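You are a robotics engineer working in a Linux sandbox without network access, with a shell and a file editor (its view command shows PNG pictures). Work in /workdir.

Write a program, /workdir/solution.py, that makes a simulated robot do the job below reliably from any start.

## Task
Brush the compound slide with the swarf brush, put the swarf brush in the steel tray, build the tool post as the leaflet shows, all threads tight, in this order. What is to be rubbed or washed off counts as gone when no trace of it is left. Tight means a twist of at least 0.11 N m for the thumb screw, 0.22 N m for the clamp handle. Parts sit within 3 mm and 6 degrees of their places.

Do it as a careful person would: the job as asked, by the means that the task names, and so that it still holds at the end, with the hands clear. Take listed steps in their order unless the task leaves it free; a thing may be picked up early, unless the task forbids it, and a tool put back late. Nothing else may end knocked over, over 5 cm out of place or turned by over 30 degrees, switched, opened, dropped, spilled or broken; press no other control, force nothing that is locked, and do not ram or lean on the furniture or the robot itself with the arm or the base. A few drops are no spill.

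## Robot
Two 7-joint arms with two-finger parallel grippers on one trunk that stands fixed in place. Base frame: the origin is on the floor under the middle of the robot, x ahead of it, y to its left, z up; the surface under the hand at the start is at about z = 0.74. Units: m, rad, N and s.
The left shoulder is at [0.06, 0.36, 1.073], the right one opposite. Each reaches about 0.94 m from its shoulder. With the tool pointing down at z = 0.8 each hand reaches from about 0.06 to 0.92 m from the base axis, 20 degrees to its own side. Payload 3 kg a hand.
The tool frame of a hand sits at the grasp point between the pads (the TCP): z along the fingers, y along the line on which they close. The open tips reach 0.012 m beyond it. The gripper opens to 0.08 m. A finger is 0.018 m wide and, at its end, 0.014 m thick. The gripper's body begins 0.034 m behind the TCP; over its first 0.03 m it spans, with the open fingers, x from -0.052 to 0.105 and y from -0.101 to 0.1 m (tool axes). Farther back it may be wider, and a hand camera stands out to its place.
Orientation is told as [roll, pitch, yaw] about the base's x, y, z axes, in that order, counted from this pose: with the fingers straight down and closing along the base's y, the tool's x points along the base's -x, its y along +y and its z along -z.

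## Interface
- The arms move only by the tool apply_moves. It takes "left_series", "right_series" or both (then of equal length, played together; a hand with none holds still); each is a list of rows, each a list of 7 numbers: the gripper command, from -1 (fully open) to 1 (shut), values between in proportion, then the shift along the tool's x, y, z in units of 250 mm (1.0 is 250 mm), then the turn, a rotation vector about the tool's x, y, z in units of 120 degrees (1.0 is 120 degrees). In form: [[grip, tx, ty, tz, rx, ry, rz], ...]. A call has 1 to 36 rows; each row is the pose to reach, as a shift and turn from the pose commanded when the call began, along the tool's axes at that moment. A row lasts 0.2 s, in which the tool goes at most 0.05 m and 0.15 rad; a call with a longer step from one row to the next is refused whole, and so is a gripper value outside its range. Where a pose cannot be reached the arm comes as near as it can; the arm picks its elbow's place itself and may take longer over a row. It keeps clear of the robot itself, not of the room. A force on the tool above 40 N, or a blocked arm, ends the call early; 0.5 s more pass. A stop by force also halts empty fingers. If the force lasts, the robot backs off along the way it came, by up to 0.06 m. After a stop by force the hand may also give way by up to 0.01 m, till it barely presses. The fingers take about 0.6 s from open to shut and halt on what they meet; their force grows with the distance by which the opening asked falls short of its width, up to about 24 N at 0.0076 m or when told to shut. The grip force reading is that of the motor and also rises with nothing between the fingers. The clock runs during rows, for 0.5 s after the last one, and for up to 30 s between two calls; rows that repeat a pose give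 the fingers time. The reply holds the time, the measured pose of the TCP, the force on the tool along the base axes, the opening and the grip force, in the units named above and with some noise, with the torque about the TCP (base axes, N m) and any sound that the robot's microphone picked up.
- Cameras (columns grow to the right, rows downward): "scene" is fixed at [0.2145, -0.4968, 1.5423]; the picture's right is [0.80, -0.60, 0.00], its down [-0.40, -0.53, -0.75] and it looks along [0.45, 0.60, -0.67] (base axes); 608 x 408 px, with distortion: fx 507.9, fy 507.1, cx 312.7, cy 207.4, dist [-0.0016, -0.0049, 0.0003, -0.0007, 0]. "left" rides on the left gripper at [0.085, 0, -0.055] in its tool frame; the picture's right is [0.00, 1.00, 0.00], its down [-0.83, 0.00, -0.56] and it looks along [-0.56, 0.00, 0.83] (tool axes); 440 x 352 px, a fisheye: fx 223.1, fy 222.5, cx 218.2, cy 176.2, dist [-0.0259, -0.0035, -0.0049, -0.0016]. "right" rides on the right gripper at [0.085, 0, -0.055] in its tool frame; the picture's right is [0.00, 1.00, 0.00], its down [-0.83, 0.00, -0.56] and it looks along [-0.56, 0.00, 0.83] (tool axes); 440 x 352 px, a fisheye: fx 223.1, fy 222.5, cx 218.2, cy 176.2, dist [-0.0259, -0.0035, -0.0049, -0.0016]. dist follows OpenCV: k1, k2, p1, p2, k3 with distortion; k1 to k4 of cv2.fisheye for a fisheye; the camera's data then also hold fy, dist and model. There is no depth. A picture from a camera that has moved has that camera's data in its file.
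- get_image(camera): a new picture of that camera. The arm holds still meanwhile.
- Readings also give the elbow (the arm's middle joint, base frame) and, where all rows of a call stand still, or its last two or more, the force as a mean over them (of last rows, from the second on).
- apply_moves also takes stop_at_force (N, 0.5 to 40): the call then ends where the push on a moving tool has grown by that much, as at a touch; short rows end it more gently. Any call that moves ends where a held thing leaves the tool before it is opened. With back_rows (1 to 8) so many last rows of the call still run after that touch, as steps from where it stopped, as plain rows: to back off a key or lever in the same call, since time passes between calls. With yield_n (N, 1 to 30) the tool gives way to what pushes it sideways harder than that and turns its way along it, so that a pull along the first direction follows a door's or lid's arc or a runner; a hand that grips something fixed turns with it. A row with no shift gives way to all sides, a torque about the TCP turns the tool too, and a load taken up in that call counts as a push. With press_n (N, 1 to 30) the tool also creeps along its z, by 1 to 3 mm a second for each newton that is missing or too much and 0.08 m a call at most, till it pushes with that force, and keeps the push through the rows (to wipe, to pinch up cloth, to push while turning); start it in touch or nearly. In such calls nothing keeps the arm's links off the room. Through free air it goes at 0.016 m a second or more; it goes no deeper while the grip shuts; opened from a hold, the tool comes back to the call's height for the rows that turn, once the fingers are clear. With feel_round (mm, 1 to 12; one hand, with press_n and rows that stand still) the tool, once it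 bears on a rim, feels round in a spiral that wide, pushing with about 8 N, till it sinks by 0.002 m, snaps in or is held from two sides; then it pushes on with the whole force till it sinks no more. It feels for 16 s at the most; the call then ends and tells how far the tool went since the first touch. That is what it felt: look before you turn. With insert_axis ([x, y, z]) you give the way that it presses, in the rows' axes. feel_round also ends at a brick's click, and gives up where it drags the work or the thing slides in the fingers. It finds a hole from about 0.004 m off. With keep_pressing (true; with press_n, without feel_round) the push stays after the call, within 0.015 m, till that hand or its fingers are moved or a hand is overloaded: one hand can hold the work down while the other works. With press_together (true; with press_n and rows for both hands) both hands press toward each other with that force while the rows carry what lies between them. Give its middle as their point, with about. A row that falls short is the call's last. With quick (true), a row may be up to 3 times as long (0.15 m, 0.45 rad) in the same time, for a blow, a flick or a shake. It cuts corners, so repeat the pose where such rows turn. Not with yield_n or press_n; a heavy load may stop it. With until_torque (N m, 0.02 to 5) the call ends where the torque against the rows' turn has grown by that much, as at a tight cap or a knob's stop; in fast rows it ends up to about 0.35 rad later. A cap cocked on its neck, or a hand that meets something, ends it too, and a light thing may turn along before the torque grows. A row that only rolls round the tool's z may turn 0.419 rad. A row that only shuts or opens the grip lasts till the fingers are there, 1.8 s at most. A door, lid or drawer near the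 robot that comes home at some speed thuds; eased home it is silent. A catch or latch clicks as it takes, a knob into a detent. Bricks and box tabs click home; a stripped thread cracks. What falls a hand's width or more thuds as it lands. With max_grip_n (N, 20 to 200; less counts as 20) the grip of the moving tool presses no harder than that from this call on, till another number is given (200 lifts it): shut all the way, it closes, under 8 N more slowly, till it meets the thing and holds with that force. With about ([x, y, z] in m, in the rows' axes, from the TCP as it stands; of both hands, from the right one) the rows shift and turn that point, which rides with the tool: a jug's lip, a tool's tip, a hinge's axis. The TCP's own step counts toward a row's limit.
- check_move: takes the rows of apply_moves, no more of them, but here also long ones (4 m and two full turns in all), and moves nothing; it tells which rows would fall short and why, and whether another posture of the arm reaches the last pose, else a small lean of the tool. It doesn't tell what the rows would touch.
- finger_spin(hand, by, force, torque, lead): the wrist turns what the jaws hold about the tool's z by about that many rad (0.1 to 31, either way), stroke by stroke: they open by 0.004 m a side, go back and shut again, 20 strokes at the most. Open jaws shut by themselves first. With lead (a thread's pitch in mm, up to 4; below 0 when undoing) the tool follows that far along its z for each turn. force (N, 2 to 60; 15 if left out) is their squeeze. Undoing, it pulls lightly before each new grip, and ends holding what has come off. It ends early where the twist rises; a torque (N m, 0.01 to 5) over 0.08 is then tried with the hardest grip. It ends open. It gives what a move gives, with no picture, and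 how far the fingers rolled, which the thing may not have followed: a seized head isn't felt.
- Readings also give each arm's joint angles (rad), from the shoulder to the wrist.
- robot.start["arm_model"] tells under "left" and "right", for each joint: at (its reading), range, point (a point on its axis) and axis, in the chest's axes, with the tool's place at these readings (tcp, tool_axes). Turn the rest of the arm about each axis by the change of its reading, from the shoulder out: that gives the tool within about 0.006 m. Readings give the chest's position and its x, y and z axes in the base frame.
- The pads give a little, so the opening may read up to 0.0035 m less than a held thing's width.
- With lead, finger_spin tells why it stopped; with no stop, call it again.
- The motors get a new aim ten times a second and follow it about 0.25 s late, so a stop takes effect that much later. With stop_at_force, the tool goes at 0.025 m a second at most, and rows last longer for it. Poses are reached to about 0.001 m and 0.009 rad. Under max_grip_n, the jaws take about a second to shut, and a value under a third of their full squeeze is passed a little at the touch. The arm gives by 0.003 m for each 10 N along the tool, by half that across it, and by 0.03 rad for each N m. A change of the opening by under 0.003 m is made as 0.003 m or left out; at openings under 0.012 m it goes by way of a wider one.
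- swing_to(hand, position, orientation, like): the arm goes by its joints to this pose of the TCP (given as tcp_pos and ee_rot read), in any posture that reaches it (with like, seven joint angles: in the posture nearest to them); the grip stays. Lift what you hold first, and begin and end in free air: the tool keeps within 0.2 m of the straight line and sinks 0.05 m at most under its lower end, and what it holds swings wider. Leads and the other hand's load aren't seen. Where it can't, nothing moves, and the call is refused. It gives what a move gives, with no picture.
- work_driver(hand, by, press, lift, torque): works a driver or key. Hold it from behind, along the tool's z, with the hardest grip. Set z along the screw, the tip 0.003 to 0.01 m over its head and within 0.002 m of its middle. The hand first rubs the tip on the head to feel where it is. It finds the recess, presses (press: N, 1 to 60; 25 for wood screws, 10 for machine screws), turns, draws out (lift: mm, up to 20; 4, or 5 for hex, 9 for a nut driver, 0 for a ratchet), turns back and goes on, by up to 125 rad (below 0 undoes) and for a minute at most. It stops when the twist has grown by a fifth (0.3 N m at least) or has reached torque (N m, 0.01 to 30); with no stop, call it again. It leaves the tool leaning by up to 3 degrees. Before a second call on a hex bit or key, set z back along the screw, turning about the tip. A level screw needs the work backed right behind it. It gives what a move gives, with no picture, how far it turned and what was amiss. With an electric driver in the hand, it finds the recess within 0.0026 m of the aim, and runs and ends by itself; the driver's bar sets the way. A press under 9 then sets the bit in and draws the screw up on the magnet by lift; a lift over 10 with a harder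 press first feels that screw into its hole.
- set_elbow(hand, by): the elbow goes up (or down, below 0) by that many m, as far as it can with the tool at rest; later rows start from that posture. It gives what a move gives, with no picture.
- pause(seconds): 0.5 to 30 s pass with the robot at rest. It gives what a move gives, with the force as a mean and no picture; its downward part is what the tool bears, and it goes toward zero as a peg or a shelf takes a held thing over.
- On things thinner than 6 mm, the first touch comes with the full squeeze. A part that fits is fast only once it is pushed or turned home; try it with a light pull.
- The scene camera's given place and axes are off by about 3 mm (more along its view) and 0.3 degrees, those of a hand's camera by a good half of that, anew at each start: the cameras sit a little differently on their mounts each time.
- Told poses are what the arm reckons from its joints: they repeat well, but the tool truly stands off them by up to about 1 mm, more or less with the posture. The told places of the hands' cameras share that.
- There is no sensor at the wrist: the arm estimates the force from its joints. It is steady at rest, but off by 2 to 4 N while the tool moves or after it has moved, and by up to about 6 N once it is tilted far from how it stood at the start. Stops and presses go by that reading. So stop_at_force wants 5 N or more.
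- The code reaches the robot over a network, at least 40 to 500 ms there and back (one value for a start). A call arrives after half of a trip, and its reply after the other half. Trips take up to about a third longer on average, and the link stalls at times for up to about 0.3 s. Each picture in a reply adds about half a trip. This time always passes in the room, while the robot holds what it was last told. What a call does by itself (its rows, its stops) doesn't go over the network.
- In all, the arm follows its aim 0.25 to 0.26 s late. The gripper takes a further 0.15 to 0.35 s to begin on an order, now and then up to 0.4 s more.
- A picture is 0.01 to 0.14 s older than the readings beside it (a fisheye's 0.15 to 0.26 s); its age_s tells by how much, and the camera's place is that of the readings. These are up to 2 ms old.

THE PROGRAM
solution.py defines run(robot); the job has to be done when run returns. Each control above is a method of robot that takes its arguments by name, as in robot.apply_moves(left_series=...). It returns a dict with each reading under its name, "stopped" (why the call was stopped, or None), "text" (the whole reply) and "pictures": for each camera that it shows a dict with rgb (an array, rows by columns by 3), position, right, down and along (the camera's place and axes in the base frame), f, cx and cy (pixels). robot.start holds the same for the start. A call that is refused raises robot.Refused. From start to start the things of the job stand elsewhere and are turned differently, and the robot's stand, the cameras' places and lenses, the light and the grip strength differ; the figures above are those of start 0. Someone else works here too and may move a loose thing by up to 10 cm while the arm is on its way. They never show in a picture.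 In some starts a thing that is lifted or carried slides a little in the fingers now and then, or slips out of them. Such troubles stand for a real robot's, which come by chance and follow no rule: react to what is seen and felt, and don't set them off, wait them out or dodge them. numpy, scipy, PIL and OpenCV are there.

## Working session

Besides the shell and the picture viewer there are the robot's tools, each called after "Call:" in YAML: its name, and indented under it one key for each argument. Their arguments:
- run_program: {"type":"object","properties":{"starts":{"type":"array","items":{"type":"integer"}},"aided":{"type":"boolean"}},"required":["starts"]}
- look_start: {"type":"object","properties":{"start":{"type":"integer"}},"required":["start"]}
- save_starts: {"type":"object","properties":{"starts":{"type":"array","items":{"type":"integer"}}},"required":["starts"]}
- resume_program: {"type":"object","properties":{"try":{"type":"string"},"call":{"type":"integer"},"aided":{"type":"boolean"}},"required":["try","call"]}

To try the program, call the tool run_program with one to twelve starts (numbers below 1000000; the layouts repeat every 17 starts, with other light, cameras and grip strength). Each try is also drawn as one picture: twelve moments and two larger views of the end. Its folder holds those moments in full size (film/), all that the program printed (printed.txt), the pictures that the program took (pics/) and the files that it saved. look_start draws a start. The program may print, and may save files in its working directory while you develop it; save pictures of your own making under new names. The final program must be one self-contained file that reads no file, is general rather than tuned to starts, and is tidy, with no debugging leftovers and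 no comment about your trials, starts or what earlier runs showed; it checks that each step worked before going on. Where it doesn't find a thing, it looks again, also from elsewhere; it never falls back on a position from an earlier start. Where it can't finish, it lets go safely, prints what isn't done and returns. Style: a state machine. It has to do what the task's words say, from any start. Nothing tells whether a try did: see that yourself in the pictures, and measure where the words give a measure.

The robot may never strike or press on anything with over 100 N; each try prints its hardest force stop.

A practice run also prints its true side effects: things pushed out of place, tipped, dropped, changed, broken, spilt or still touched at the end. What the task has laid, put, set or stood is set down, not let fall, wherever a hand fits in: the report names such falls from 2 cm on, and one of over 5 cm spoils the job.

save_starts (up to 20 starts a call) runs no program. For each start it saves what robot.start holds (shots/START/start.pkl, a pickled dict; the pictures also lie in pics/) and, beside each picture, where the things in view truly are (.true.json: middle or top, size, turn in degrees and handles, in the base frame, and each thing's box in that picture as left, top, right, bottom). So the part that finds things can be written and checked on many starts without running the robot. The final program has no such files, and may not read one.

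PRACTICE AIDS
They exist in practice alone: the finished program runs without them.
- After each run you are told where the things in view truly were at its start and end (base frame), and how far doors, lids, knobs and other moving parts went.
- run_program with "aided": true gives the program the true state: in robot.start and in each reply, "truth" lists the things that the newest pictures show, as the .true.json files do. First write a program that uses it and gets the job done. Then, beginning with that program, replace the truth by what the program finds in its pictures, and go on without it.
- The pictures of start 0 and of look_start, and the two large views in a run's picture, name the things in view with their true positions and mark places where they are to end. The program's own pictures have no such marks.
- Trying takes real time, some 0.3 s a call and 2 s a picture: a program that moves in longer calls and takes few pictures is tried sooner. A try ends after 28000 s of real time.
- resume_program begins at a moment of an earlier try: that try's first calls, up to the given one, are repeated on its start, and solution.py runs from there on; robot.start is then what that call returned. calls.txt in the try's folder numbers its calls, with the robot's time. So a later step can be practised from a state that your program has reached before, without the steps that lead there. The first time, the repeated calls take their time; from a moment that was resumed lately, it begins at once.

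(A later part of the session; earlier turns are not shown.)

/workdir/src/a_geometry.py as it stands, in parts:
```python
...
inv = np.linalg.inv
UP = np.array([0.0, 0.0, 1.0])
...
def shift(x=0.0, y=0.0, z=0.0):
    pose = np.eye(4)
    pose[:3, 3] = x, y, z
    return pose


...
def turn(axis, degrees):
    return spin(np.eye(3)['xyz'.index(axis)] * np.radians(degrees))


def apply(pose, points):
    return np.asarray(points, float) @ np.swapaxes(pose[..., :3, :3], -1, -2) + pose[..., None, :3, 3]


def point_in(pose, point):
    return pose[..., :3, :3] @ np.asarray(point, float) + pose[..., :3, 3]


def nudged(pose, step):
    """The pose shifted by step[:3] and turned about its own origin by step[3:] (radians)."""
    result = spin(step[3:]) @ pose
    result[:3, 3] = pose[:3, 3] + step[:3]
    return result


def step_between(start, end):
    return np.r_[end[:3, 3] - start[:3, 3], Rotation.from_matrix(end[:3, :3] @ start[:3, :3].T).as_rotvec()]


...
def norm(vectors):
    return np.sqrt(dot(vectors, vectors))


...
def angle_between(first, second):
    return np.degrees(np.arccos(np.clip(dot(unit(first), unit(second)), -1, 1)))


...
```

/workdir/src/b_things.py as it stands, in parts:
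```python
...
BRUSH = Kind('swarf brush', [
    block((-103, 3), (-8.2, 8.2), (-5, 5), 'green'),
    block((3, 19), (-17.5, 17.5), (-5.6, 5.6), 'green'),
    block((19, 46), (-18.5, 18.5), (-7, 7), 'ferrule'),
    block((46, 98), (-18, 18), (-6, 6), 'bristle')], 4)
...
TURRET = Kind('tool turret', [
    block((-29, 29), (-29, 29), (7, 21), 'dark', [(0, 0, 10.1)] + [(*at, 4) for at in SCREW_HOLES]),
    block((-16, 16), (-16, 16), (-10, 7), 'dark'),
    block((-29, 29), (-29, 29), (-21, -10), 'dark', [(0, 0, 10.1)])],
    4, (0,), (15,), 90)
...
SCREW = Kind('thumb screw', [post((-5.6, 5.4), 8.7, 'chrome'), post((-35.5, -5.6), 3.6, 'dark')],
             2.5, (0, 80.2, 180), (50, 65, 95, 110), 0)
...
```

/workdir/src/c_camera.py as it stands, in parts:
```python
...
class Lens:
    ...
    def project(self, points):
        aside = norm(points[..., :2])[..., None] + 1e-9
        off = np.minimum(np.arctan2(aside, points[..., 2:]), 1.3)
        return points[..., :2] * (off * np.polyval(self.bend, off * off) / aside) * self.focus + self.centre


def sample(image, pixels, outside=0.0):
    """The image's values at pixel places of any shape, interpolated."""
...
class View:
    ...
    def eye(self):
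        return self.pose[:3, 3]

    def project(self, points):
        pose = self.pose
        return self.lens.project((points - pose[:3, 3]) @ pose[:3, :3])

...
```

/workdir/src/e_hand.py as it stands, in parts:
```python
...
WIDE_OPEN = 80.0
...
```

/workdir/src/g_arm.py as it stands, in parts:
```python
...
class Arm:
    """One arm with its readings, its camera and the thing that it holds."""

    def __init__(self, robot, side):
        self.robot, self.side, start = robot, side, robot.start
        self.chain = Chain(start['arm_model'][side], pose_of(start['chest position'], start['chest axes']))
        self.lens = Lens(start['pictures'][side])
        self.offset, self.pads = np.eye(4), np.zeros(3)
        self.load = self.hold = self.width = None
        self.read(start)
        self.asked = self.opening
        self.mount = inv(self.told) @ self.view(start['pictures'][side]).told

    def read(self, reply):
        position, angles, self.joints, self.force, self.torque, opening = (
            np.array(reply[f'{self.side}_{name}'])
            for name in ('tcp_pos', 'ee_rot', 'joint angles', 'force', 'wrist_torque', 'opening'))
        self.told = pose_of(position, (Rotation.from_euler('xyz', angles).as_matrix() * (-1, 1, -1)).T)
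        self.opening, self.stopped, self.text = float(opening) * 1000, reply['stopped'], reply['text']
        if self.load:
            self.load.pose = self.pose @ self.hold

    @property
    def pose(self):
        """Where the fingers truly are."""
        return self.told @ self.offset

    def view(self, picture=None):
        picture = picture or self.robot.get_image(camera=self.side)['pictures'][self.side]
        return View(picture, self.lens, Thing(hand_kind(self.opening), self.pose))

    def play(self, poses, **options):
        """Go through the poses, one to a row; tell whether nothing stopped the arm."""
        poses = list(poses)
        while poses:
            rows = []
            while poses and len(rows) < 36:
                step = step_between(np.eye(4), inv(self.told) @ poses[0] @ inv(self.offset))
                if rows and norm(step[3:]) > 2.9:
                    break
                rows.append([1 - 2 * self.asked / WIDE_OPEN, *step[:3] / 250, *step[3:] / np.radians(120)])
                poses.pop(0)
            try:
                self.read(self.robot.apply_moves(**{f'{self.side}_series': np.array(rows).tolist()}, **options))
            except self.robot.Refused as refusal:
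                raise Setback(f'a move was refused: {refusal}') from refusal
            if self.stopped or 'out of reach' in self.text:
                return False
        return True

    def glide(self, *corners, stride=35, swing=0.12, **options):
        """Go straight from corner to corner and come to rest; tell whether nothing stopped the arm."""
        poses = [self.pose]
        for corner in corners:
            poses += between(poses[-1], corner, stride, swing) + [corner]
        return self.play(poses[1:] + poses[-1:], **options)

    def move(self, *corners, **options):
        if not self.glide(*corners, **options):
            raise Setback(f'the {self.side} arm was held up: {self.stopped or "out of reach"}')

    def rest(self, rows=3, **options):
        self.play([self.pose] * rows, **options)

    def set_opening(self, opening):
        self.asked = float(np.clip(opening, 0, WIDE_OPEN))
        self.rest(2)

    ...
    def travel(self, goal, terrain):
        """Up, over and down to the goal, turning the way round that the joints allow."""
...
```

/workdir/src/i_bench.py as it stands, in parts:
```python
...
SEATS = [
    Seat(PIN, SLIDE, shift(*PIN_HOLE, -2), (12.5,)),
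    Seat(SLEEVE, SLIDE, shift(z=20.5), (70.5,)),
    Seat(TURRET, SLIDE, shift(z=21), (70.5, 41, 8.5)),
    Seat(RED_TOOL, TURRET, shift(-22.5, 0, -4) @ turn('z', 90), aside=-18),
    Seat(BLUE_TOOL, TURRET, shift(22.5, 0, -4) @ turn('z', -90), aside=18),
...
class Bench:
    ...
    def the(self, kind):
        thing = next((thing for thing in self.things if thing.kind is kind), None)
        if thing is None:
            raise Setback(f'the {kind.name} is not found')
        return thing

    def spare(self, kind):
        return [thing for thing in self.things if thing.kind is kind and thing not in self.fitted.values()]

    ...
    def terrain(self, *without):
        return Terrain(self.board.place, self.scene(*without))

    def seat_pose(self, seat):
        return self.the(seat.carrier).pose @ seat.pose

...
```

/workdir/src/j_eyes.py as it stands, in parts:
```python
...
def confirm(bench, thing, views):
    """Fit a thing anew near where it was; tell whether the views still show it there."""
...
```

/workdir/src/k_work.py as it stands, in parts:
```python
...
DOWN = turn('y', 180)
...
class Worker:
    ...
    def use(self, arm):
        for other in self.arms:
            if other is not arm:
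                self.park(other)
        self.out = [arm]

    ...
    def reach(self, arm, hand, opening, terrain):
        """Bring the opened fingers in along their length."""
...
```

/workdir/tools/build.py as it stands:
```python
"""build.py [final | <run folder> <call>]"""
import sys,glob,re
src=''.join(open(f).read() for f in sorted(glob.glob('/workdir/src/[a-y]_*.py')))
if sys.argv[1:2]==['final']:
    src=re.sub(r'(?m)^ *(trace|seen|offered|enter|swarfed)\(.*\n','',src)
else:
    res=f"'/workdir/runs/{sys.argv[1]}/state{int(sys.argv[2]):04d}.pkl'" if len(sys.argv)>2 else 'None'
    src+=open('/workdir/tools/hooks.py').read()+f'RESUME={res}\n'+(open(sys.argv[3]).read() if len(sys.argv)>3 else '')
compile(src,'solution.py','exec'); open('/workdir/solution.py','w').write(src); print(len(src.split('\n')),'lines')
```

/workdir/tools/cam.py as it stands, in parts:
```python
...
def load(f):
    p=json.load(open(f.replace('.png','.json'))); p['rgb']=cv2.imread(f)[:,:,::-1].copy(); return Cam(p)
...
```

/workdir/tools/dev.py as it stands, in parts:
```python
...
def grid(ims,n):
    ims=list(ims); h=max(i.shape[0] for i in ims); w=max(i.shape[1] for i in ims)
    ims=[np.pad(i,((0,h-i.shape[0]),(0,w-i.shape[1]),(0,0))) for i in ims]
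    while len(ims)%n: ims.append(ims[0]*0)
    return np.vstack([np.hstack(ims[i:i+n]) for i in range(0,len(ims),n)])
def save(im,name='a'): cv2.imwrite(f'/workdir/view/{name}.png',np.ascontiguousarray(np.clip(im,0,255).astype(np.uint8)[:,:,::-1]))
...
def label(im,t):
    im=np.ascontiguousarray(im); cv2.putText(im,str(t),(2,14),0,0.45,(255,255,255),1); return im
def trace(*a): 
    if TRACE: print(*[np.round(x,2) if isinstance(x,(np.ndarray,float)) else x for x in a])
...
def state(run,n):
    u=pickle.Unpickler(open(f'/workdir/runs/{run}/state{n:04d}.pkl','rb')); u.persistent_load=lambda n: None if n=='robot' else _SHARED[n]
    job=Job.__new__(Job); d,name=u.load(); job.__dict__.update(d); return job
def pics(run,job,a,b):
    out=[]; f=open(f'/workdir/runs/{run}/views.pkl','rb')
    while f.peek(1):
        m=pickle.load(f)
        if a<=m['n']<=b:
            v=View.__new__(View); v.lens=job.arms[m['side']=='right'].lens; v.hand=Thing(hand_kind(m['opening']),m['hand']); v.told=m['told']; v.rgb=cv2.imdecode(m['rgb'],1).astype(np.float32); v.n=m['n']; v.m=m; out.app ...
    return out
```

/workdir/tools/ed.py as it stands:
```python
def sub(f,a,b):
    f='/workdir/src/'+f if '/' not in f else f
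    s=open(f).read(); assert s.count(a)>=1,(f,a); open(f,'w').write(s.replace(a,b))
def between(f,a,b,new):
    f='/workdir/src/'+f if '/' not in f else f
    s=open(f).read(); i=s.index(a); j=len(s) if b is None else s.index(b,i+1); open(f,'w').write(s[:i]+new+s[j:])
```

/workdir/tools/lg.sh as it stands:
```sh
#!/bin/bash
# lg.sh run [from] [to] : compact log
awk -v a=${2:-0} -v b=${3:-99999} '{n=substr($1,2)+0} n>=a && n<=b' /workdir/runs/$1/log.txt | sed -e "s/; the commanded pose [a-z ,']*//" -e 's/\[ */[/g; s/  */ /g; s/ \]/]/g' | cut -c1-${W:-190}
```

View /workdir/view/a.png

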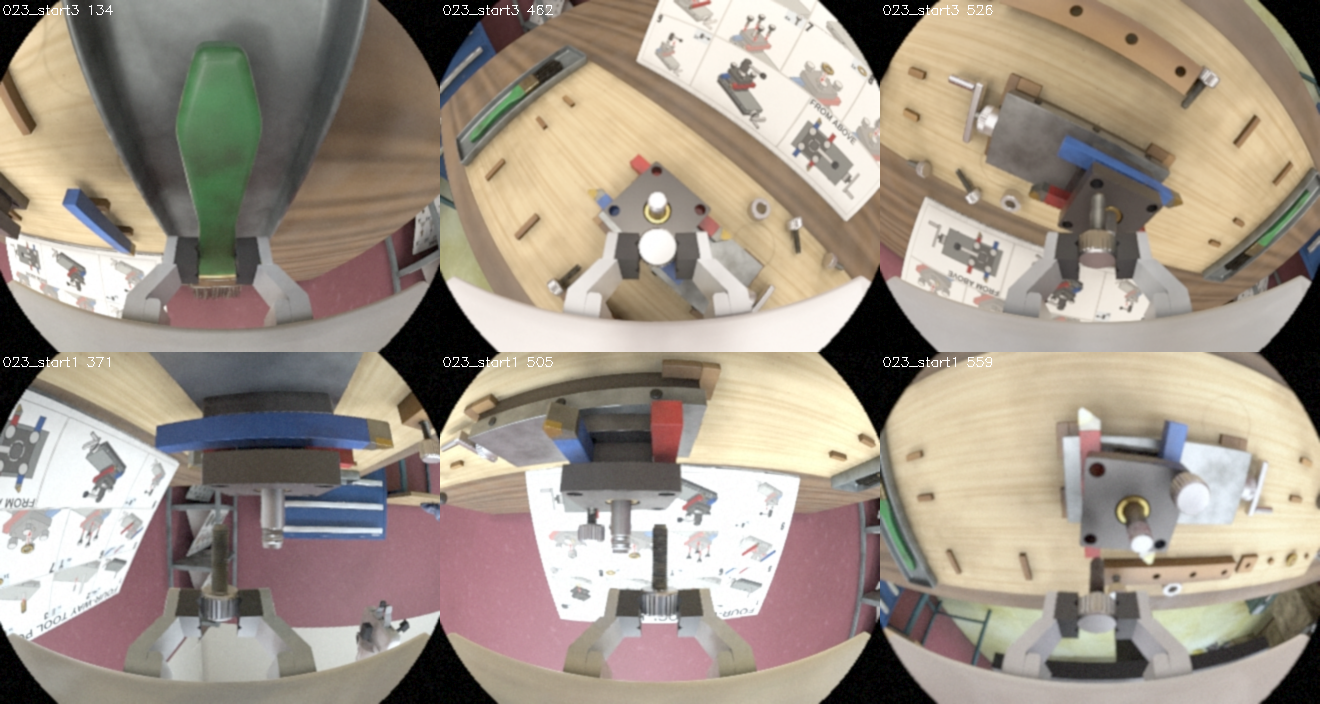

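```bash
cd /workdir && ls runs/023_start3/state*.pkl | tr '\n' ' '; python3 - <<'EOF'
exec(open('/workdir/tools/ed.py').read())
sub('g_arm.py','        self.asked = self.opening\n','        self.asked = min(self.opening, WIDE_OPEN)\n')
EOF
cat > /tmp/x2.py <<'EOF'
def experiment(job):
    b=job.bench; L,R=job.arms
    screw=min(b.spare(SCREW),key=lambda s:angle_between(s.pose[:3,2],UP)); T=b.terrain(screw)
    arm=L; job.use(arm)
    hand=shift(*screw.place+3*UP)@turn('z',30)@DOWN
    job.reach(arm,hand,31,b.terrain()); arm.set_opening(0); trace('open',arm.opening,(arm.pose-hand)[:3,3])
    r=arm.robot.pause(seconds=0.5); trace([k for k in r if k.startswith('left')]); trace(r['text'][:900])
    base=arm.pose
    arm.move(shift(z=25)@base,stride=5); arm.view()
    def at(x,y,z): return base@shift(x,y,-z)
    def rel(): return point_in(inv(base),arm.pose[:3,3])*(1,1,-1)
    # hysteresis in free air
    for x,y in ((0,0),(1,0),(-1,0),(0,1),(0,-1),(0,0)):
        out=[]
        for z in (25,22,19.5,18):
            arm.play([at(x,y,z)]*3); out.append(rel()-(x,y,z))
        trace('free',x,y,*out)
    arm.glide(at(5,0,18)); arm.glide(at(5,0,8),stride=1,stop_at_force=5); trace('rim',rel(),arm.force); top=rel()[2]
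    arm.move(at(5,0,top+3))
    pts=[(x,0) for x in np.arange(-1.8,1.81,.3)]+[(0,y) for y in np.arange(-1.8,1.81,.3)]
    for i,(x,y) in enumerate(pts*2):
        arm.play([shift(z=3)@arm.pose]*2+[at(x,y,top+2.5)]*2+[at(x,y,top+1)]*2); a=rel()
        if i>=len(pts): arm.play([at(x,y,top+0.4)]*2); a=rel()
        f0=arm.force
        arm.play([at(x,y,top-0.5)]+[at(x,y,top-1.6)]*3)
        trace('peck',round(x,1),round(y,1),'before',a-(0,0,top),'after',rel()-(0,0,top),'df',arm.force-f0)
        if i%13==12: arm.move(shift(z=8)@arm.pose); arm.view(); trace([(t['centre'],t['tilt']) for t in _D['truth'] if 'screw' in t['name'] and t['centre'][2]>0.78])
EOF
python3 tools/build.py 023_start3 508 /tmp/x2.py
```

```text
runs/023_start3/state0000.pkl runs/023_start3/state0031.pkl runs/023_start3/state0046.pkl runs/023_start3/state0047.pkl runs/023_start3/state0077.pkl runs/023_start3/state0132.pkl runs/023_start3/state0134.pkl runs/023_start3/state0140.pkl runs/023_start3/state0148.pkl runs/023_start3/state0178.pkl runs/023_start3/state0196.pkl runs/023_start3/state0204.pkl runs/023_start3/state0234.pkl runs/023_start3/state0252.pkl runs/023_start3/state0260.pkl runs/023_start3/state0290.pkl runs/023_start3/state0316.pkl runs/023_start3/state0341.pkl runs/023_start3/state0365.pkl runs/023_start3/state0390.pkl runs/023_start3/state0417.pkl runs/023_start3/state0444.pkl runs/023_start3/state0462.pkl runs/023_start3/state0478.pkl runs/023_start3/state0508.pkl runs/023_start3/state0563.pkl runs/023_start3/state0564.pkl runs/023_start3/state0594.pkl runs/023_start3/state0621.pkl runs/023_start3/state0622.pkl runs/023_start3/state0652.pkl runs/023_start3/state0661.pkl runs/023_start3/state0662.pkl runs/023_start3/state0673.pkl 2113 lines
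```

Call:
resume_program:
  try: "023_start3"
  call: 508
  aided: true

```text
start 3: the program ran to its end; ended at 1437 s after 174 calls; force stops 0; side effects: post screw is still touched; picture: runs/024_start3/film.png
truly, at the start (base frame, m): swarf brush middle [0.66, 0.15, 0.768], turned -90.0 degrees; compound slide middle [0.77, -0.076, 0.803], turned -90.0 degrees; post tray top [0.745, 0.287, 0.759], turned -90.0 degrees; centre sleeve middle [0.756, -0.368, 0.776], turned -51.0 degrees; tool turret middle [0.736, 0.08, 0.776], turned -175.0 degrees; blue turning tool middle [0.783, 0.197, 0.768], turned -90.0 degrees; red turning tool middle [0.782, -0.235, 0.768], turned 90.0 degrees; thrust washer middle [0.66, -0.293, 0.764], turned -90.0 degrees; spacing collar middle [0.856, -0.084, 0.762], turned -163.0 degrees; thumb screw middle [0.876, -0.22, 0.762], turned -24.0 degrees; thumb screw middle [0.864, -0.142, 0.762], turned -77.0 degrees; thumb screw middle [0.663, 0.011, 0.762], turned -49.0 degrees; thumb screw middle [0.624, -0.047, 0.762], turned -21.0 degrees; clamp handle middle [0.8, -0.31, 0.781], turned 0.0 degrees; green brush bristles middle [0.66, 0.049, 0.769], turned to 0.6 degrees (shut 0.0, open 50.0); steel tray middle [0.745, 0.287, 0.764], turned -90.0 degrees
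truly, at the end (base frame, m): swarf brush middle [0.717, 0.286, 0.766], turned 1.0 degrees; compound slide middle [0.77, -0.076, 0.803], turned -90.0 degrees; post tray top [0.745, 0.287, 0.759], turned -90.0 degrees; centre sleeve middle [0.77, -0.015, 0.802], turned -35.0 degrees; tool turret middle [0.77, -0.014, 0.802], turned 90.0 degrees; blue turning tool middle [0.747, -0.01, 0.798], turned -1.0 degrees; red turning tool middle [0.794, -0.017, 0.798], turned 180.0 degrees; thrust washer middle [0.66, -0.293, 0.764], turned -90.0 degrees; spacing collar middle [0.856, -0.084, 0.762], turned -163.0 degrees; thumb screw middle [0.876, -0.22, 0.762], turned -24.0 degrees; thumb screw middle [0.864, -0.142, 0.762], turned -77.0 degrees; thumb screw middle [0.663, 0.011, 0.762], turned -49.0 degrees; thumb screw middle [0.658, -0.012, 0.798], turned -136.0 degrees; clamp handle middle [0.801, -0.31, 0.778], turned 0.0 degrees; tool post board middle [0.745, -0.035, 0.755], turned -90.0 degrees; steel tray middle [0.745, 0.287, 0.764], turned -90.0 degrees
truly, parts that move: green brush bristles turns from 0 (shut) to 50 (open) degrees: 0.6 at the start, -11.2 to 0.7 on the way, 0.5 at the end
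```

```bash
cd /workdir; W=260 tools/lg.sh 024_start3 | cut -d']' -f2- | head -90
```

```text
 open 17.0 [-0.63 -0.07 -0.05]
 ['left_tcp_pos', 'left_ee_rot', 'left_force', 'left_mean force', 'left_wrist_torque', 'left_opening', 'left_finger_force', 'left_joint angles', 'left_elbow']
 time: 1169.4





left_opening: 0.017
left_finger_force: 30.2







right_opening: 0.08
right_finger_force: 0.0



, [0.0, 1.0, 0.0], [0.0, 0.0, 1.0]]
 free 0 0 [-0.04 -0.63 0.6] [-0.15 0.33 0.3] [-0.14 0.3 -0.7] [0.02 -0.76 0.71]
 free 1 0 [-0.29 0.27 -0.4] [0.38 0.3 0.7] [0.02 -0.29 -0.9] [-0.06 -0.34 0.7]
 free -1 0 [0.02 -0.03 -0.7] [-0.11 -0.01 -0.] [0.03 -0.06 0.7] [-0.05 -0.13 -0.6]
 free 0 1 [0.02 0.84 -0.01] [0.1 -0.3 0.3] [0.17 -0.04 -0.11] [0.09 -0.1 -0.01]
 free 0 -1 [-0.3 0.22 0.41] [-0.21 0.24 -0.49] [0.13 -0.74 -0.09] [0.06 0.37 0.11]
 free 0 0 [-0.06 -0.4 0.6] [0.09 0.11 -0.6] [0.1 0.1 -0.1] [-0.04 0.13 0.3]
 rim [5.13 0.01 15.91] [-0.7 0.3 0.8]
 peck -1.8 0 before [-2.11 0.29 0.68] after [-2.05 0.19 -1.62] df [1.9 -0.2 -0.2]
 peck -1.5 0 before [-1.19 -0.09 1.19] after [-1.27 -0.16 -1.11] df [0.8 0.1 1.3]
 peck -1.2 0 before [-1.26 -0.37 0.89] after [-1.29 0.87 -1.82] df [-1.7 -0.5 0.9]
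 peck -0.9 0 before [-1.32 -0.06 1.29] after [-0.83 0.09 -2.21] df [1.3 -0.8 0.5]
 peck -0.6 0 before [-0.76 -1.01 1.09] after [-0.2 0.58 -1.52] df [0.7 0.7 0.8]
 peck -0.3 0 before [-0.1 -0.16 0.79] after [-0.1 -0.17 -1.61] df [-0.7 1.4 -0.8]
 peck 0.0 0 before [-0.29 0.55 1.08] after [0.17 -0.24 -1.61] df [-0.5 -0.7 0.4]
 peck 0.3 0 before [0.03 -0.19 1.49] after [0.35 -0.14 -1.61] df [-0.3 -2.8 0.5]
 peck 0.6 0 before [0.41 0.15 0.59] after [1.03 0.27 0.09] df [0.5 -0.9 3.3]
 peck 0.9 0 before [1.03 0.27 -0.01] after [0.69 -0.53 -2.41] df [0.9 0.8 -1.7]
 peck 1.2 0 before [0.94 -0.35 0.99] after [1.12 0.32 -0.21] df [3.3 1.3 2.6]
 peck 1.5 0 before [1.55 0.58 -0.21] after [1.45 -0.64 -0.6] df [0.9 0.4 1.7]
 peck 1.8 0 before [1.66 -0.4 0.09] after [2.32 0.45 -0.11] df [-0.1 -1.5 2.6]
 [([0.657, -0.015, 0.798], 1)]
 peck 0 -1.8 before [0.21 -1.48 1.4] after [0.27 -1. -2.2] df [-1.7 1.2 -0.7]
 peck 0 -1.5 before [-0.73 -2.84 1.51] after [0.15 -1.19 -2.] df [-0.6 -0.9 -0.4]
 peck 0 -1.2 before [0.33 -1.29 0.9] after [-0.11 -1.34 -1.7] df [0.8 -0.2 -1.3]
 peck 0 -0.9 before [-0.05 -1.05 1.3] after [-0.23 -0.94 -1.3] df [-0.7 0. 0.]
 peck 0 -0.6 before [0.1 -0.5 0.89] after [-0.02 -0.71 -2.01] df [0. 0.9 -1.1]
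 peck 0 -0.3 before [-0.12 0.07 1.09] after [0.15 -0.6 -1.11] df [-1. -1.7 0.4]
 peck 0 0.0 before [0.22 0.27 0.89] after [-0.01 0.46 -1.52] df [0.2 -1.4 0.3]
 peck 0 0.3 before [-0.09 0.2 1.09] after [-0.35 -0.32 -2.21] df [0. -0.2 -1.]
 peck 0 0.6 before [0.4 0.96 1.08] after [0.18 0.92 -1.42] df [1. -0.7 1.1]
 peck 0 0.9 before [-0.41 0.36 0.59] after [0.01 0.82 -1.02] df [1.8 0.2 0.1]
 peck 0 1.2 before [-0. 1.06 0.88] after [0.01 0.82 -1.62] df [2. 0.5 1.2]
 peck 0 1.5 before [0.08 1.69 0.68] after [0.29 1.34 -0.72] df [-0.3 -1.9 3.2]
 peck 0 1.8 before [-0.25 2.65 -0.23] after [-0.09 1. -0.62] df [-0.3 -3. 0.6]
 [([0.659, -0.013, 0.799], 2)]
 peck -1.8 0 before [-1.51 0.06 0.59] after [-1.52 0.28 -0.72] df [0.9 -0.2 1.7]
 peck -1.5 0 before [-0.92 0.05 -0.12] after [-1.11 0.17 -0.71] df [1.3 0. -0.1]
 peck -1.2 0 before [-1.42 0.11 0.28] after [-1.32 -0.07 -1.01] df [-0.6 0.4 1.]
 peck -0.9 0 before [-0.74 -0.07 -0.01] after [-1.02 0.21 -1.82] df [0.7 0.8 0.6]
 peck -0.6 0 before [-0.32 0.41 0.39] after [-0.33 -0.19 -1.91] df [0.7 -0.6 -1.]
 peck -0.3 0 before [-0.06 0.56 -0.01] after [-0.3 0.17 -1.51] df [0. -0.4 -0.6]
 peck 0.0 0 before [0.77 -0.46 -0.3] after [0.2 0.7 -1.32] df [0.5 -1.2 2.2]
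 peck 0.3 0 before [-0.11 0.06 -0.21] after [-0.02 -0.12 -1.21] df [0.4 -0.7 0.]
 peck 0.6 0 before [0.77 0.12 0.09] after [0.45 -0.31 -1.01] df [-0.3 -0.1 -0.4]
 peck 0.9 0 before [0.29 -0.04 0.59] after [0.9 0.3 -2.21] df [-0.4 1.3 -1.9]
 peck 1.2 0 before [0.73 -0.59 0.4] after [0.97 0.57 -1.01] df [0.3 -1. 2.]
 peck 1.5 0 before [1.52 0.22 0.59] after [1.27 -0.53 -1.81] df [-0.2 0.7 1.2]
 peck 1.8 0 before [2.32 -0.14 -0.21] after [0.74 -0.02 -1.11] df [-0.4 0.8 0.5]
 [([0.658, -0.015, 0.798], 2)]
 peck 0 -1.8 before [0.22 -1.71 0.3] after [-0.2 -1.97 -0.7] df [1.9 0.3 2.6]
 peck 0 -1.5 before [0.11 -1.31 0.7] after [0.26 -1.58 -1.6] df [-1.7 0.5 1.7]
 peck 0 -1.2 before [0.74 -1.98 0.81] after [-0.52 -0.65 -2.01] df [-0.3 -0.3 1.5]
 peck 0 -0.9 before [-0.3 -0.63 -0.01] after [0.47 -1.34 -1.1] df [-0.1 -0.9 0.]
 peck 0 -0.6 before [-0.53 -1.22 0.89] after [0.31 -0.28 -2.01] df [0.6 -0.9 1.7]
 peck 0 -0.3 before [-0.54 -0.42 0.19] after [0. -0.35 -1.81] df [-0.5 -0.5 0.2]
 peck 0 0.0 before [-0.11 0.65 0.69] after [-0.03 0.1 -1.91] df [0. -0.4 -0.5]
 peck 0 0.3 before [0.01 0.25 0.09] after [0.28 0.17 -1.11] df [0.5 -0.8 1.6]
 peck 0 0.6 before [-0.03 1.29 0.68] after [-0.44 0.2 -2.41] df [-0.7 -0.3 -0.4]
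 peck 0 0.9 before [-0.96 0.5 -0.01] after [-0.07 0.77 -1.72] df [0.2 -0.9 0.3]
 peck 0 1.2 before [0.99 1.53 0.98] after [-0.19 0.58 -2.22] df [-0.4 -0.5 -1.5]
 peck 0 1.5 before [-0.4 1.52 0.28] after [0.43 1.3 -0.52] df [-0.2 -1.8 2.8]
 peck 0 1.8 before [-0.26 1.49 1.08] after [-0.53 1.56 -0.22] df [-0.5 1.5 3.5]
 [([0.658, -0.012, 0.798], 2)]
 END real 1375s
```

```bash
cd /workdir && python3 - <<'EOF'
exec(open('/workdir/tools/ed.py').read())
sub('g_arm.py','''        self.read(start)
''','''        self.aim = None
        self.read(start)
''')
sub('g_arm.py','''        if self.load:
            self.load.pose = self.pose @ self.hold

    @property''','''        if self.aim is None or self.stopped or 'is now the measured' in self.text or 'out of reach' in self.text:
            self.aim = self.told
        self.aim = nudged(self.aim, step_between(self.aim, self.told) * self.TRUST)
        if self.load:
            self.load.pose = self.pose @ self.hold

    @property''')
sub('g_arm.py','''step = step_between(np.eye(4), inv(self.told) @ poses[0] @ inv(self.offset))''','''step = step_between(np.eye(4), inv(start) @ poses[0] @ inv(self.offset))''')
sub('g_arm.py','''            rows = []
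''','''            rows, start = [], self.aim
''')
sub('g_arm.py','''                poses.pop(0)
''','''                self.aim = poses.pop(0) @ inv(self.offset)
''')
sub('g_arm.py','''            except self.robot.Refused as refusal:
''','''            except self.robot.Refused as refusal:
                self.aim = start
''')
sub('g_arm.py','''thing that it holds."""

''','''thing that it holds."""
    TRUST = 0.3

''')
sub('g_arm.py','''        self.play([self.pose] * rows, **options)''','''        self.play([self.aim @ self.offset] * rows, **options)''')
EOF
cat > /tmp/x2.py <<'EOF'
def experiment(job):
    b=job.bench; L,R=job.arms
    for a in job.arms: a.aim=a.told
    screw=min(b.spare(SCREW),key=lambda s:angle_between(s.pose[:3,2],UP)); T=b.terrain(screw)
    arm=L; job.use(arm); Arm.TRUST=1
    hand=shift(*screw.place+3*UP)@turn('z',30)@DOWN
    job.reach(arm,hand,31,b.terrain()); arm.set_opening(0); trace('open',arm.opening,(arm.pose-hand)[:3,3])
    base=hand; arm.load,arm.hold,arm.width=screw,inv(hand)@shift(*screw.place),18
    arm.move(shift(z=25)@base,stride=5); arm.view()
    def at(x,y,z): return base@shift(x,y,-z)
    def rel(): return point_in(inv(base),arm.pose[:3,3])*(1,1,-1)
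    Arm.TRUST=0
    out=[]
    for i in range(8): arm.read(arm.robot.pause(seconds=0.5)); out.append(rel())
    trace('pause',np.mean(out,0),np.std(out,0)); out=[]
    for i in range(8): arm.rest(2); out.append(rel())
    trace('rest',np.mean(out,0),np.std(out,0),*out)
    for rows in (3,8):
        out=[]
        for x,y in ((0,0),(1,0),(-1,0),(0,1)):
            for z in (25,22,19.5,18): arm.play([at(x,y,z)]*rows); out.append(rel()-(x,y,z))
        trace('free',rows,np.mean(out,0),np.std(out,0),*out[:8])
    out=[]
    for i in range(8):
        arm.play([at(0,0,19+6*(i%2))]*3); a=rel(); arm.read(arm.robot.pause(seconds=1)); out.append(rel()-a)
    trace('after',*out)
    hole=b.seat_pose(SEATS[6]); trace('hole',hole[:3,3])
    base=shift(*hole[:3,3]+8*UP)@turn('z',30)@DOWN
    Arm.TRUST=0.3
    arm.travel(at(0,0,30),T); trace('err',rel()); v=arm.view(); confirm(b,b.the(TURRET),[v]); hole=b.seat_pose(SEATS[6]); trace('hole',hole[:3,3]); base=shift(*hole[:3,3]+8*UP)@turn('z',30)@DOWN
    arm.glide(at(5,0,18)); arm.glide(at(5,0,8),stride=1,stop_at_force=5); trace('rim',rel(),arm.force); top=rel()[2]
    arm.move(at(5,0,top+3))
    pts=[(x,0) for x in np.arange(-2.4,2.41,.4)]+[(0,y) for y in np.arange(-2.4,2.41,.4)]
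    for i,(x,y) in enumerate(pts):
        arm.play([shift(z=3)@arm.pose]*2+[at(x,y,top+1.5)]*3); a=rel(); f0=arm.force
        if i%13==6: arm.view()
        arm.play([at(x,y,top-0.5)]+[at(x,y,top-2)]*3)
        trace('peck',round(x,1),round(y,1),'before',a-(0,0,top),'after',rel()-(0,0,top),'df',arm.force-f0)
        if i%13==12: arm.move(shift(z=8)@arm.pose); arm.view(); trace([(t['centre'],t['tilt']) for t in _D['truth'] if 'screw' in t['name'] and t['centre'][2]>0.78])
EOF
python3 tools/build.py 023_start3 508 /tmp/x2.py
```

```text
2131 lines
```

Call:
resume_program:
  try: "023_start3"
  call: 508
  aided: true

```text
start 3: the program crashed; ended at 1281 s after 73 calls; force stops 0; side effects: post screw is still touched; picture: runs/025_start3/film.png
truly, at the start (base frame, m): swarf brush middle [0.66, 0.15, 0.768], turned -90.0 degrees; compound slide middle [0.77, -0.076, 0.803], turned -90.0 degrees; post tray top [0.745, 0.287, 0.759], turned -90.0 degrees; centre sleeve middle [0.756, -0.368, 0.776], turned -51.0 degrees; tool turret middle [0.736, 0.08, 0.776], turned -175.0 degrees; blue turning tool middle [0.783, 0.197, 0.768], turned -90.0 degrees; red turning tool middle [0.782, -0.235, 0.768], turned 90.0 degrees; thrust washer middle [0.66, -0.293, 0.764], turned -90.0 degrees; spacing collar middle [0.856, -0.084, 0.762], turned -163.0 degrees; thumb screw middle [0.876, -0.22, 0.762], turned -24.0 degrees; thumb screw middle [0.864, -0.142, 0.762], turned -77.0 degrees; thumb screw middle [0.663, 0.011, 0.762], turned -49.0 degrees; thumb screw middle [0.624, -0.047, 0.762], turned -21.0 degrees; clamp handle middle [0.8, -0.31, 0.781], turned 0.0 degrees; green brush bristles middle [0.66, 0.049, 0.769], turned to 0.6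 degrees (shut 0.0, open 50.0); steel tray middle [0.745, 0.287, 0.764], turned -90.0 degrees
truly, at the end (base frame, m): swarf brush middle [0.717, 0.286, 0.766], turned 1.0 degrees; compound slide middle [0.77, -0.076, 0.803], turned -90.0 degrees; post tray top [0.745, 0.287, 0.759], turned -90.0 degrees; tool turret middle [0.77, -0.014, 0.802], turned 90.0 degrees; blue turning tool middle [0.747, -0.01, 0.798], turned -1.0 degrees; red turning tool middle [0.794, -0.017, 0.798], turned 180.0 degrees; thrust washer middle [0.66, -0.293, 0.764], turned -90.0 degrees; spacing collar middle [0.856, -0.084, 0.762], turned -163.0 degrees; thumb screw middle [0.876, -0.22, 0.762], turned -24.0 degrees; thumb screw middle [0.864, -0.142, 0.762], turned -77.0 degrees; thumb screw middle [0.663, 0.011, 0.762], turned -49.0 degrees; thumb screw middle [0.741, 0.002, 0.867], turned -135.0 degrees; clamp handle middle [0.801, -0.31, 0.778], turned 0.0 degrees; tool post board middle [0.745, -0.035, 0.755], turned -90.0 degrees; leaflet middle [1.043, -0.007, 0.873], turned -89.0 degrees; steel tray middle [0.745, 0.287, 0.764], turned -90.0 degrees
truly, parts that move: green brush bristles turns from 0 (shut) to 50 (open) degrees: 0.6 at the start, 0.5 to 0.6 on the way, 0.5 at the end
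Traceback (most recent call last):
  File "solution.py", line 2086, in run
    job.orient = lambda: State[name]; globals().get('experiment', Job.run)(job)
                                      ~~~~~~~~~~~~~~~~~~~~~~~~~~~~~~~~~~~~^^^^^
  File "solution.py", line 2121, in experiment
    arm.travel(at(0,0,30),T); trace('err',rel()); v=arm.view(); confirm(b,b.the(TURRET),[v]); hole=b.seat_pose(SEATS[6]); trace('hole',hole[:3,3]); base=shift(*hole[:3,3]+8*UP)@turn('z',30)@DOWN
    ~~~~~~~~~~^^^^^^^^^^^^^^
  File "solution.py", line 1104, in travel
    raise Setback(f'the {self.side} arm was held up: {self.stopped or "out of reach"}')
<run_path>.Setback: the left arm was held up: out of reach
```

```bash
cd /workdir; W=260 tools/lg.sh 025_start3 | cut -d']' -f2- | head -90
```

```text
 open 17.0 [-0.03 0.13 0.44]
 pause [0.54 -0.48 25.14] [0.02 0.03 0.]
 rest [0.55 -0.49 25.14] [0.02 0.04 0.] [0.53 -0.47 25.14] [0.58 -0.56 25.14] [0.53 -0.47 25.14] [0.53 -0.47 25.14] [0.53 -0.47 25.14] [0.58 -0.56 25.14] [0.53 -0.47 25.14] [0.53 -0.47 25.14]
 free 3 [-0.58 0.45 -0.02] [0.12 0.18 0.23] [-0.79 0.62 0.04] [-0.65 0.58 0.04] [-0.5 0.32 0.04] [-0.5 0.32 0.14] [-0.7 0.32 -0.46] [-0.66 0.46 -0.16] [-0.58 0.51 0.44] [-0.61 0.37 0.24]
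 free 8 [-0.37 0.42 -0.12] [0.15 0.1 0.22] [-0.19 0.38 0.04] [-0.24 0.47 0.04] [-0.33 0.42 -0.06] [-0.45 0.23 0.04] [-0.12 0.31 0.04] [-0.29 0.21 -0.16] [-0.3 0.44 -0.36] [-0.13 0.54 -0.06]
 after [-0.05 0.09 0.1] [0.09 0.05 -0.1] [0. 0. 0.1] [0.05 -0.09 0.] [0. 0. 0.1] [0. 0. 0.] [-0.05 0.09 0.1] [0. 0. 0.]
 hole [793.41 8.81 839.73]
 !! None left hand out of reach, approached as far as the arm can: row 7 (row 7: the arm is stretched; short by 0.021 m and 0.035 rad)
 Traceback (most recent call last):
 File "solution.py", line 2086, in run
; globals().get('experiment', Job.run)(job)
 ~~~~~~~~~~~~~~~~~~~~~~~~~~~~~~~~~~~~^^^^^
 File "solution.py", line 2121, in experiment
); hole=b.seat_pose(SEATS[6]); trace('hole',hole[:3,3]); base=shift(*hole[:3,3]+8*UP)@turn('z',30)@DOWN
 ~~~~~~~~~~^^^^^^^^^^^^^^
 File "solution.py", line 1104, in travel
 raise Setback(f'the {self.side} arm was held up: {self.stopped or "out of reach"}')
<run_path>.Setback: the left arm was held up: out of reach
```

```bash
cd /workdir && python3 - <<'EOF'
s=open('/tmp/x2.py').read()
i=s.index('    Arm.TRUST=0\n'); j=s.index('    hole=b.seat_pose')
s=s[:i]+"    S=min(SEATS[5:9],key=lambda s:norm(b.seat_pose(s)[:2,3]-(747,8)))\n"+s[j:]
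s=s.replace('SEATS[6]','S').replace('Arm.TRUST=1','Arm.TRUST=.3')
open('/tmp/x2.py','w').write(s)
EOF
python3 tools/build.py 023_start3 508 /tmp/x2.py
```

```text
2117 lines
```

Call:
resume_program:
  try: "023_start3"
  call: 508
  aided: true

```text
start 3: the program ran to its end; ended at 1274 s after 71 calls; force stops 0; side effects: post screw is still touched; picture: runs/026_start3/film.png
truly, at the start (base frame, m): swarf brush middle [0.66, 0.15, 0.768], turned -90.0 degrees; compound slide middle [0.77, -0.076, 0.803], turned -90.0 degrees; post tray top [0.745, 0.287, 0.759], turned -90.0 degrees; centre sleeve middle [0.756, -0.368, 0.776], turned -51.0 degrees; tool turret middle [0.736, 0.08, 0.776], turned -175.0 degrees; blue turning tool middle [0.783, 0.197, 0.768], turned -90.0 degrees; red turning tool middle [0.782, -0.235, 0.768], turned 90.0 degrees; thrust washer middle [0.66, -0.293, 0.764], turned -90.0 degrees; spacing collar middle [0.856, -0.084, 0.762], turned -163.0 degrees; thumb screw middle [0.876, -0.22, 0.762], turned -24.0 degrees; thumb screw middle [0.864, -0.142, 0.762], turned -77.0 degrees; thumb screw middle [0.663, 0.011, 0.762], turned -49.0 degrees; thumb screw middle [0.624, -0.047, 0.762], turned -21.0 degrees; clamp handle middle [0.8, -0.31, 0.781], turned 0.0 degrees; green brush bristles middle [0.66, 0.049, 0.769], turned to 0.6 degrees (shut 0.0, open 50.0); steel tray middle [0.745, 0.287, 0.764], turned -90.0 degrees
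truly, at the end (base frame, m): swarf brush middle [0.717, 0.286, 0.766], turned 1.0 degrees; compound slide middle [0.77, -0.076, 0.803], turned -90.0 degrees; post tray top [0.745, 0.287, 0.759], turned -90.0 degrees; centre sleeve middle [0.77, -0.015, 0.802], turned -35.0 degrees; tool turret middle [0.77, -0.014, 0.802], turned 90.0 degrees; blue turning tool middle [0.748, -0.01, 0.798], turned -1.0 degrees; red turning tool middle [0.794, -0.017, 0.798], turned 180.0 degrees; thrust washer middle [0.66, -0.293, 0.764], turned -90.0 degrees; spacing collar middle [0.856, -0.084, 0.762], turned -163.0 degrees; thumb screw middle [0.876, -0.22, 0.762], turned -24.0 degrees; thumb screw middle [0.864, -0.142, 0.762], turned -77.0 degrees; thumb screw middle [0.663, 0.011, 0.762], turned -49.0 degrees; thumb screw middle [0.747, 0.01, 0.851], turned -135.0 degrees; clamp handle middle [0.801, -0.31, 0.778], turned 0.0 degrees; tool post board middle [0.745, -0.035, 0.755], turned -90.0 degrees; leaflet middle [1.043, -0.007, 0.873], turned -89.0 degrees
truly, parts that move: green brush bristles turns from 0 (shut) to 50 (open) degrees: 0.6 at the start, 0.5 to 0.6 on the way, 0.5 at the end
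```

```bash
cd /workdir; W=260 tools/lg.sh 026_start3 | cut -d']' -f2- | head -90
```

```text
 open 17.0 [0.17 0.03 -0.25]
 hole [748.41 9.35 839.86]
 err [0.14 0.56 30.07]
 confirm tool turret 0.73 0.35 [-0.35 -0.02 -0. 0. -0. -0.14]
 truth tool turret err [0.2 0.3 0.3] tilt 0/0 yaw 179/90.0 z 0.802 
 hole [748.12 9.39 839.86]
 rim [4.58 0.09 13.88] [-1.7 0.3 1.7]
 peck -2.4 0 before [-2.5 0.15 1.] after [-2.35 -0.11 -0.] df [0.7 0.7 4.7]
 peck -2.0 0 before [-1.29 0.05 0.2] after [-1.67 -0.28 0.] df [0.5 -0.2 4.3]
 peck -1.6 0 before [-1.68 -0.06 0.4] after [-1.89 -0.3 -0.1] df [0. 1.1 2.8]
 peck -1.2 0 before [-0.43 -0.03 0.3] after [-1.45 -0.27 -0.2] df [-1.3 1.3 4.]
 peck -0.8 0 before [-0.58 0.23 -0.1] after [-0.62 0.09 -2.8] df [0.6 -0.9 1.3]
 peck -0.4 0 before [-0.67 0.18 1.2] after [-0.58 0.23 -2.] df [-0.2 0.3 -0.8]
 peck -0.0 0 before [0.21 0.45 1.1] after [0.44 -0.34 -2.1] df [0.7 -0.1 0.9]
 peck 0.4 0 before [0.53 -0.29 0.8] after [0.48 -0.2 -1.7] df [-0.9 -0.8 1.]
 peck 0.8 0 before [0.4 -0.48 1.3] after [0.65 -0.1 -1.7] df [-0.4 1. 0.]
 peck 1.2 0 before [0.55 0.07 1.2] after [1.31 0.16 -1.] df [0.9 0.4 2.2]
 peck 1.6 0 before [1.53 0.17 1.3] after [1.22 0.11 -0.8] df [0.7 0. 3.]
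 peck 2.0 0 before [2.28 0.49 0.9] after [2.03 0.12 -0.5] df [-0.4 0.4 4.1]
 peck 2.4 0 before [2.87 0.26 0.5] after [1.94 0.07 -0.4] df [-0.7 0. 5.]
 [([0.746, 0.007, 0.851], 1)]
 peck 0 -2.4 before [0.62 -2.66 1.1] after [-0.42 -2.45 -0.6] df [-2.2 -0.3 4.]
 peck 0 -2.0 before [-0.38 -2.31 0.3] after [0.22 -2.55 -0.5] df [-0.6 0.6 3.8]
 peck 0 -1.6 before [0.32 -1.34 0.3] after [-0.31 -1.23 -1.2] df [-0.5 0.6 1.8]
 peck 0 -1.2 before [-0.47 -1.56 1.] after [-0.18 -1.27 -2.5] df [1. 0. 0.7]
 peck 0 -0.8 before [0.02 -0.82 0.5] after [-0.12 -0.78 -2.5] df [0.1 0.6 0.1]
 peck 0 -0.4 before [-0.13 0.25 1.6] after [-0.23 -0.38 -2.1] df [-0.2 0.4 1.6]
 peck 0 -0.0 before [-0.23 -0.38 0.8] after [0.3 -0.3 -1.9] df [0.4 0.4 -0.3]
 peck 0 0.4 before [0.15 -0.04 1.] after [0.21 0.45 -1.7] df [-0.4 -0.3 0.4]
 peck 0 0.8 before [0.25 0.59 1.6] after [0.24 0.81 -1.9] df [-0.1 -1.1 0.8]
 peck 0 1.2 before [-0.27 1.1 1.5] after [-0.11 0.61 -1.4] df [-0.5 -1.5 -1.6]
 peck 0 1.6 before [-0.41 1.94 1.9] after [-0.13 1.64 -0.5] df [-0.4 1.8 2.6]
 peck 0 2.0 before [-0.1 2. 1.3] after [-0.05 1.92 -0.6] df [-0.7 0.9 2.1]
 peck 0 2.4 before [0.16 2.15 0.9] after [0.02 2.19 -0.7] df [-0.7 1.5 4.9]
 [([0.747, 0.01, 0.851], 1)]
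 END real 169s
```

```bash
cd /workdir && export OMP_NUM_THREADS=1 && cat > /tmp/a2.py <<'EOF'
exec(open('/workdir/tools/dev.py').read())
ims=[]
for run,st,ns in (('023_start0',52,(57,59,61)),('023_start1',160,(160,))):
    job=state(run,st); br=job.bench.the(BRUSH)
    for n in ns:
        v=pics(run,job,n,n+1)[0]
        ys,xs=np.mgrid[-28:28:.2,-115:110:.2]; im=sample(v.rgb,v.project(apply(br.pose,np.dstack([xs,ys,0*xs+2])))); im=np.ascontiguousarray(np.clip(255*(im/255)**0.7,0,255).astype(np.uint8))
        for x in range(-110,110,10): cv2.line(im,((x+115)*5,0),((x+115)*5,8 if x%50 else 18),(255,0,0)); 
        for y in range(-20,21,5): cv2.line(im,(0,(y+28)*5),(10,(y+28)*5),(255,0,0))
        ims.append(label(im,f'{v.n} eye {point_in(inv(br.pose),v.eye).round()}'))
save(grid(ims,1))
EOF
python3 /tmp/a2.py
```

```text
(no output)
```

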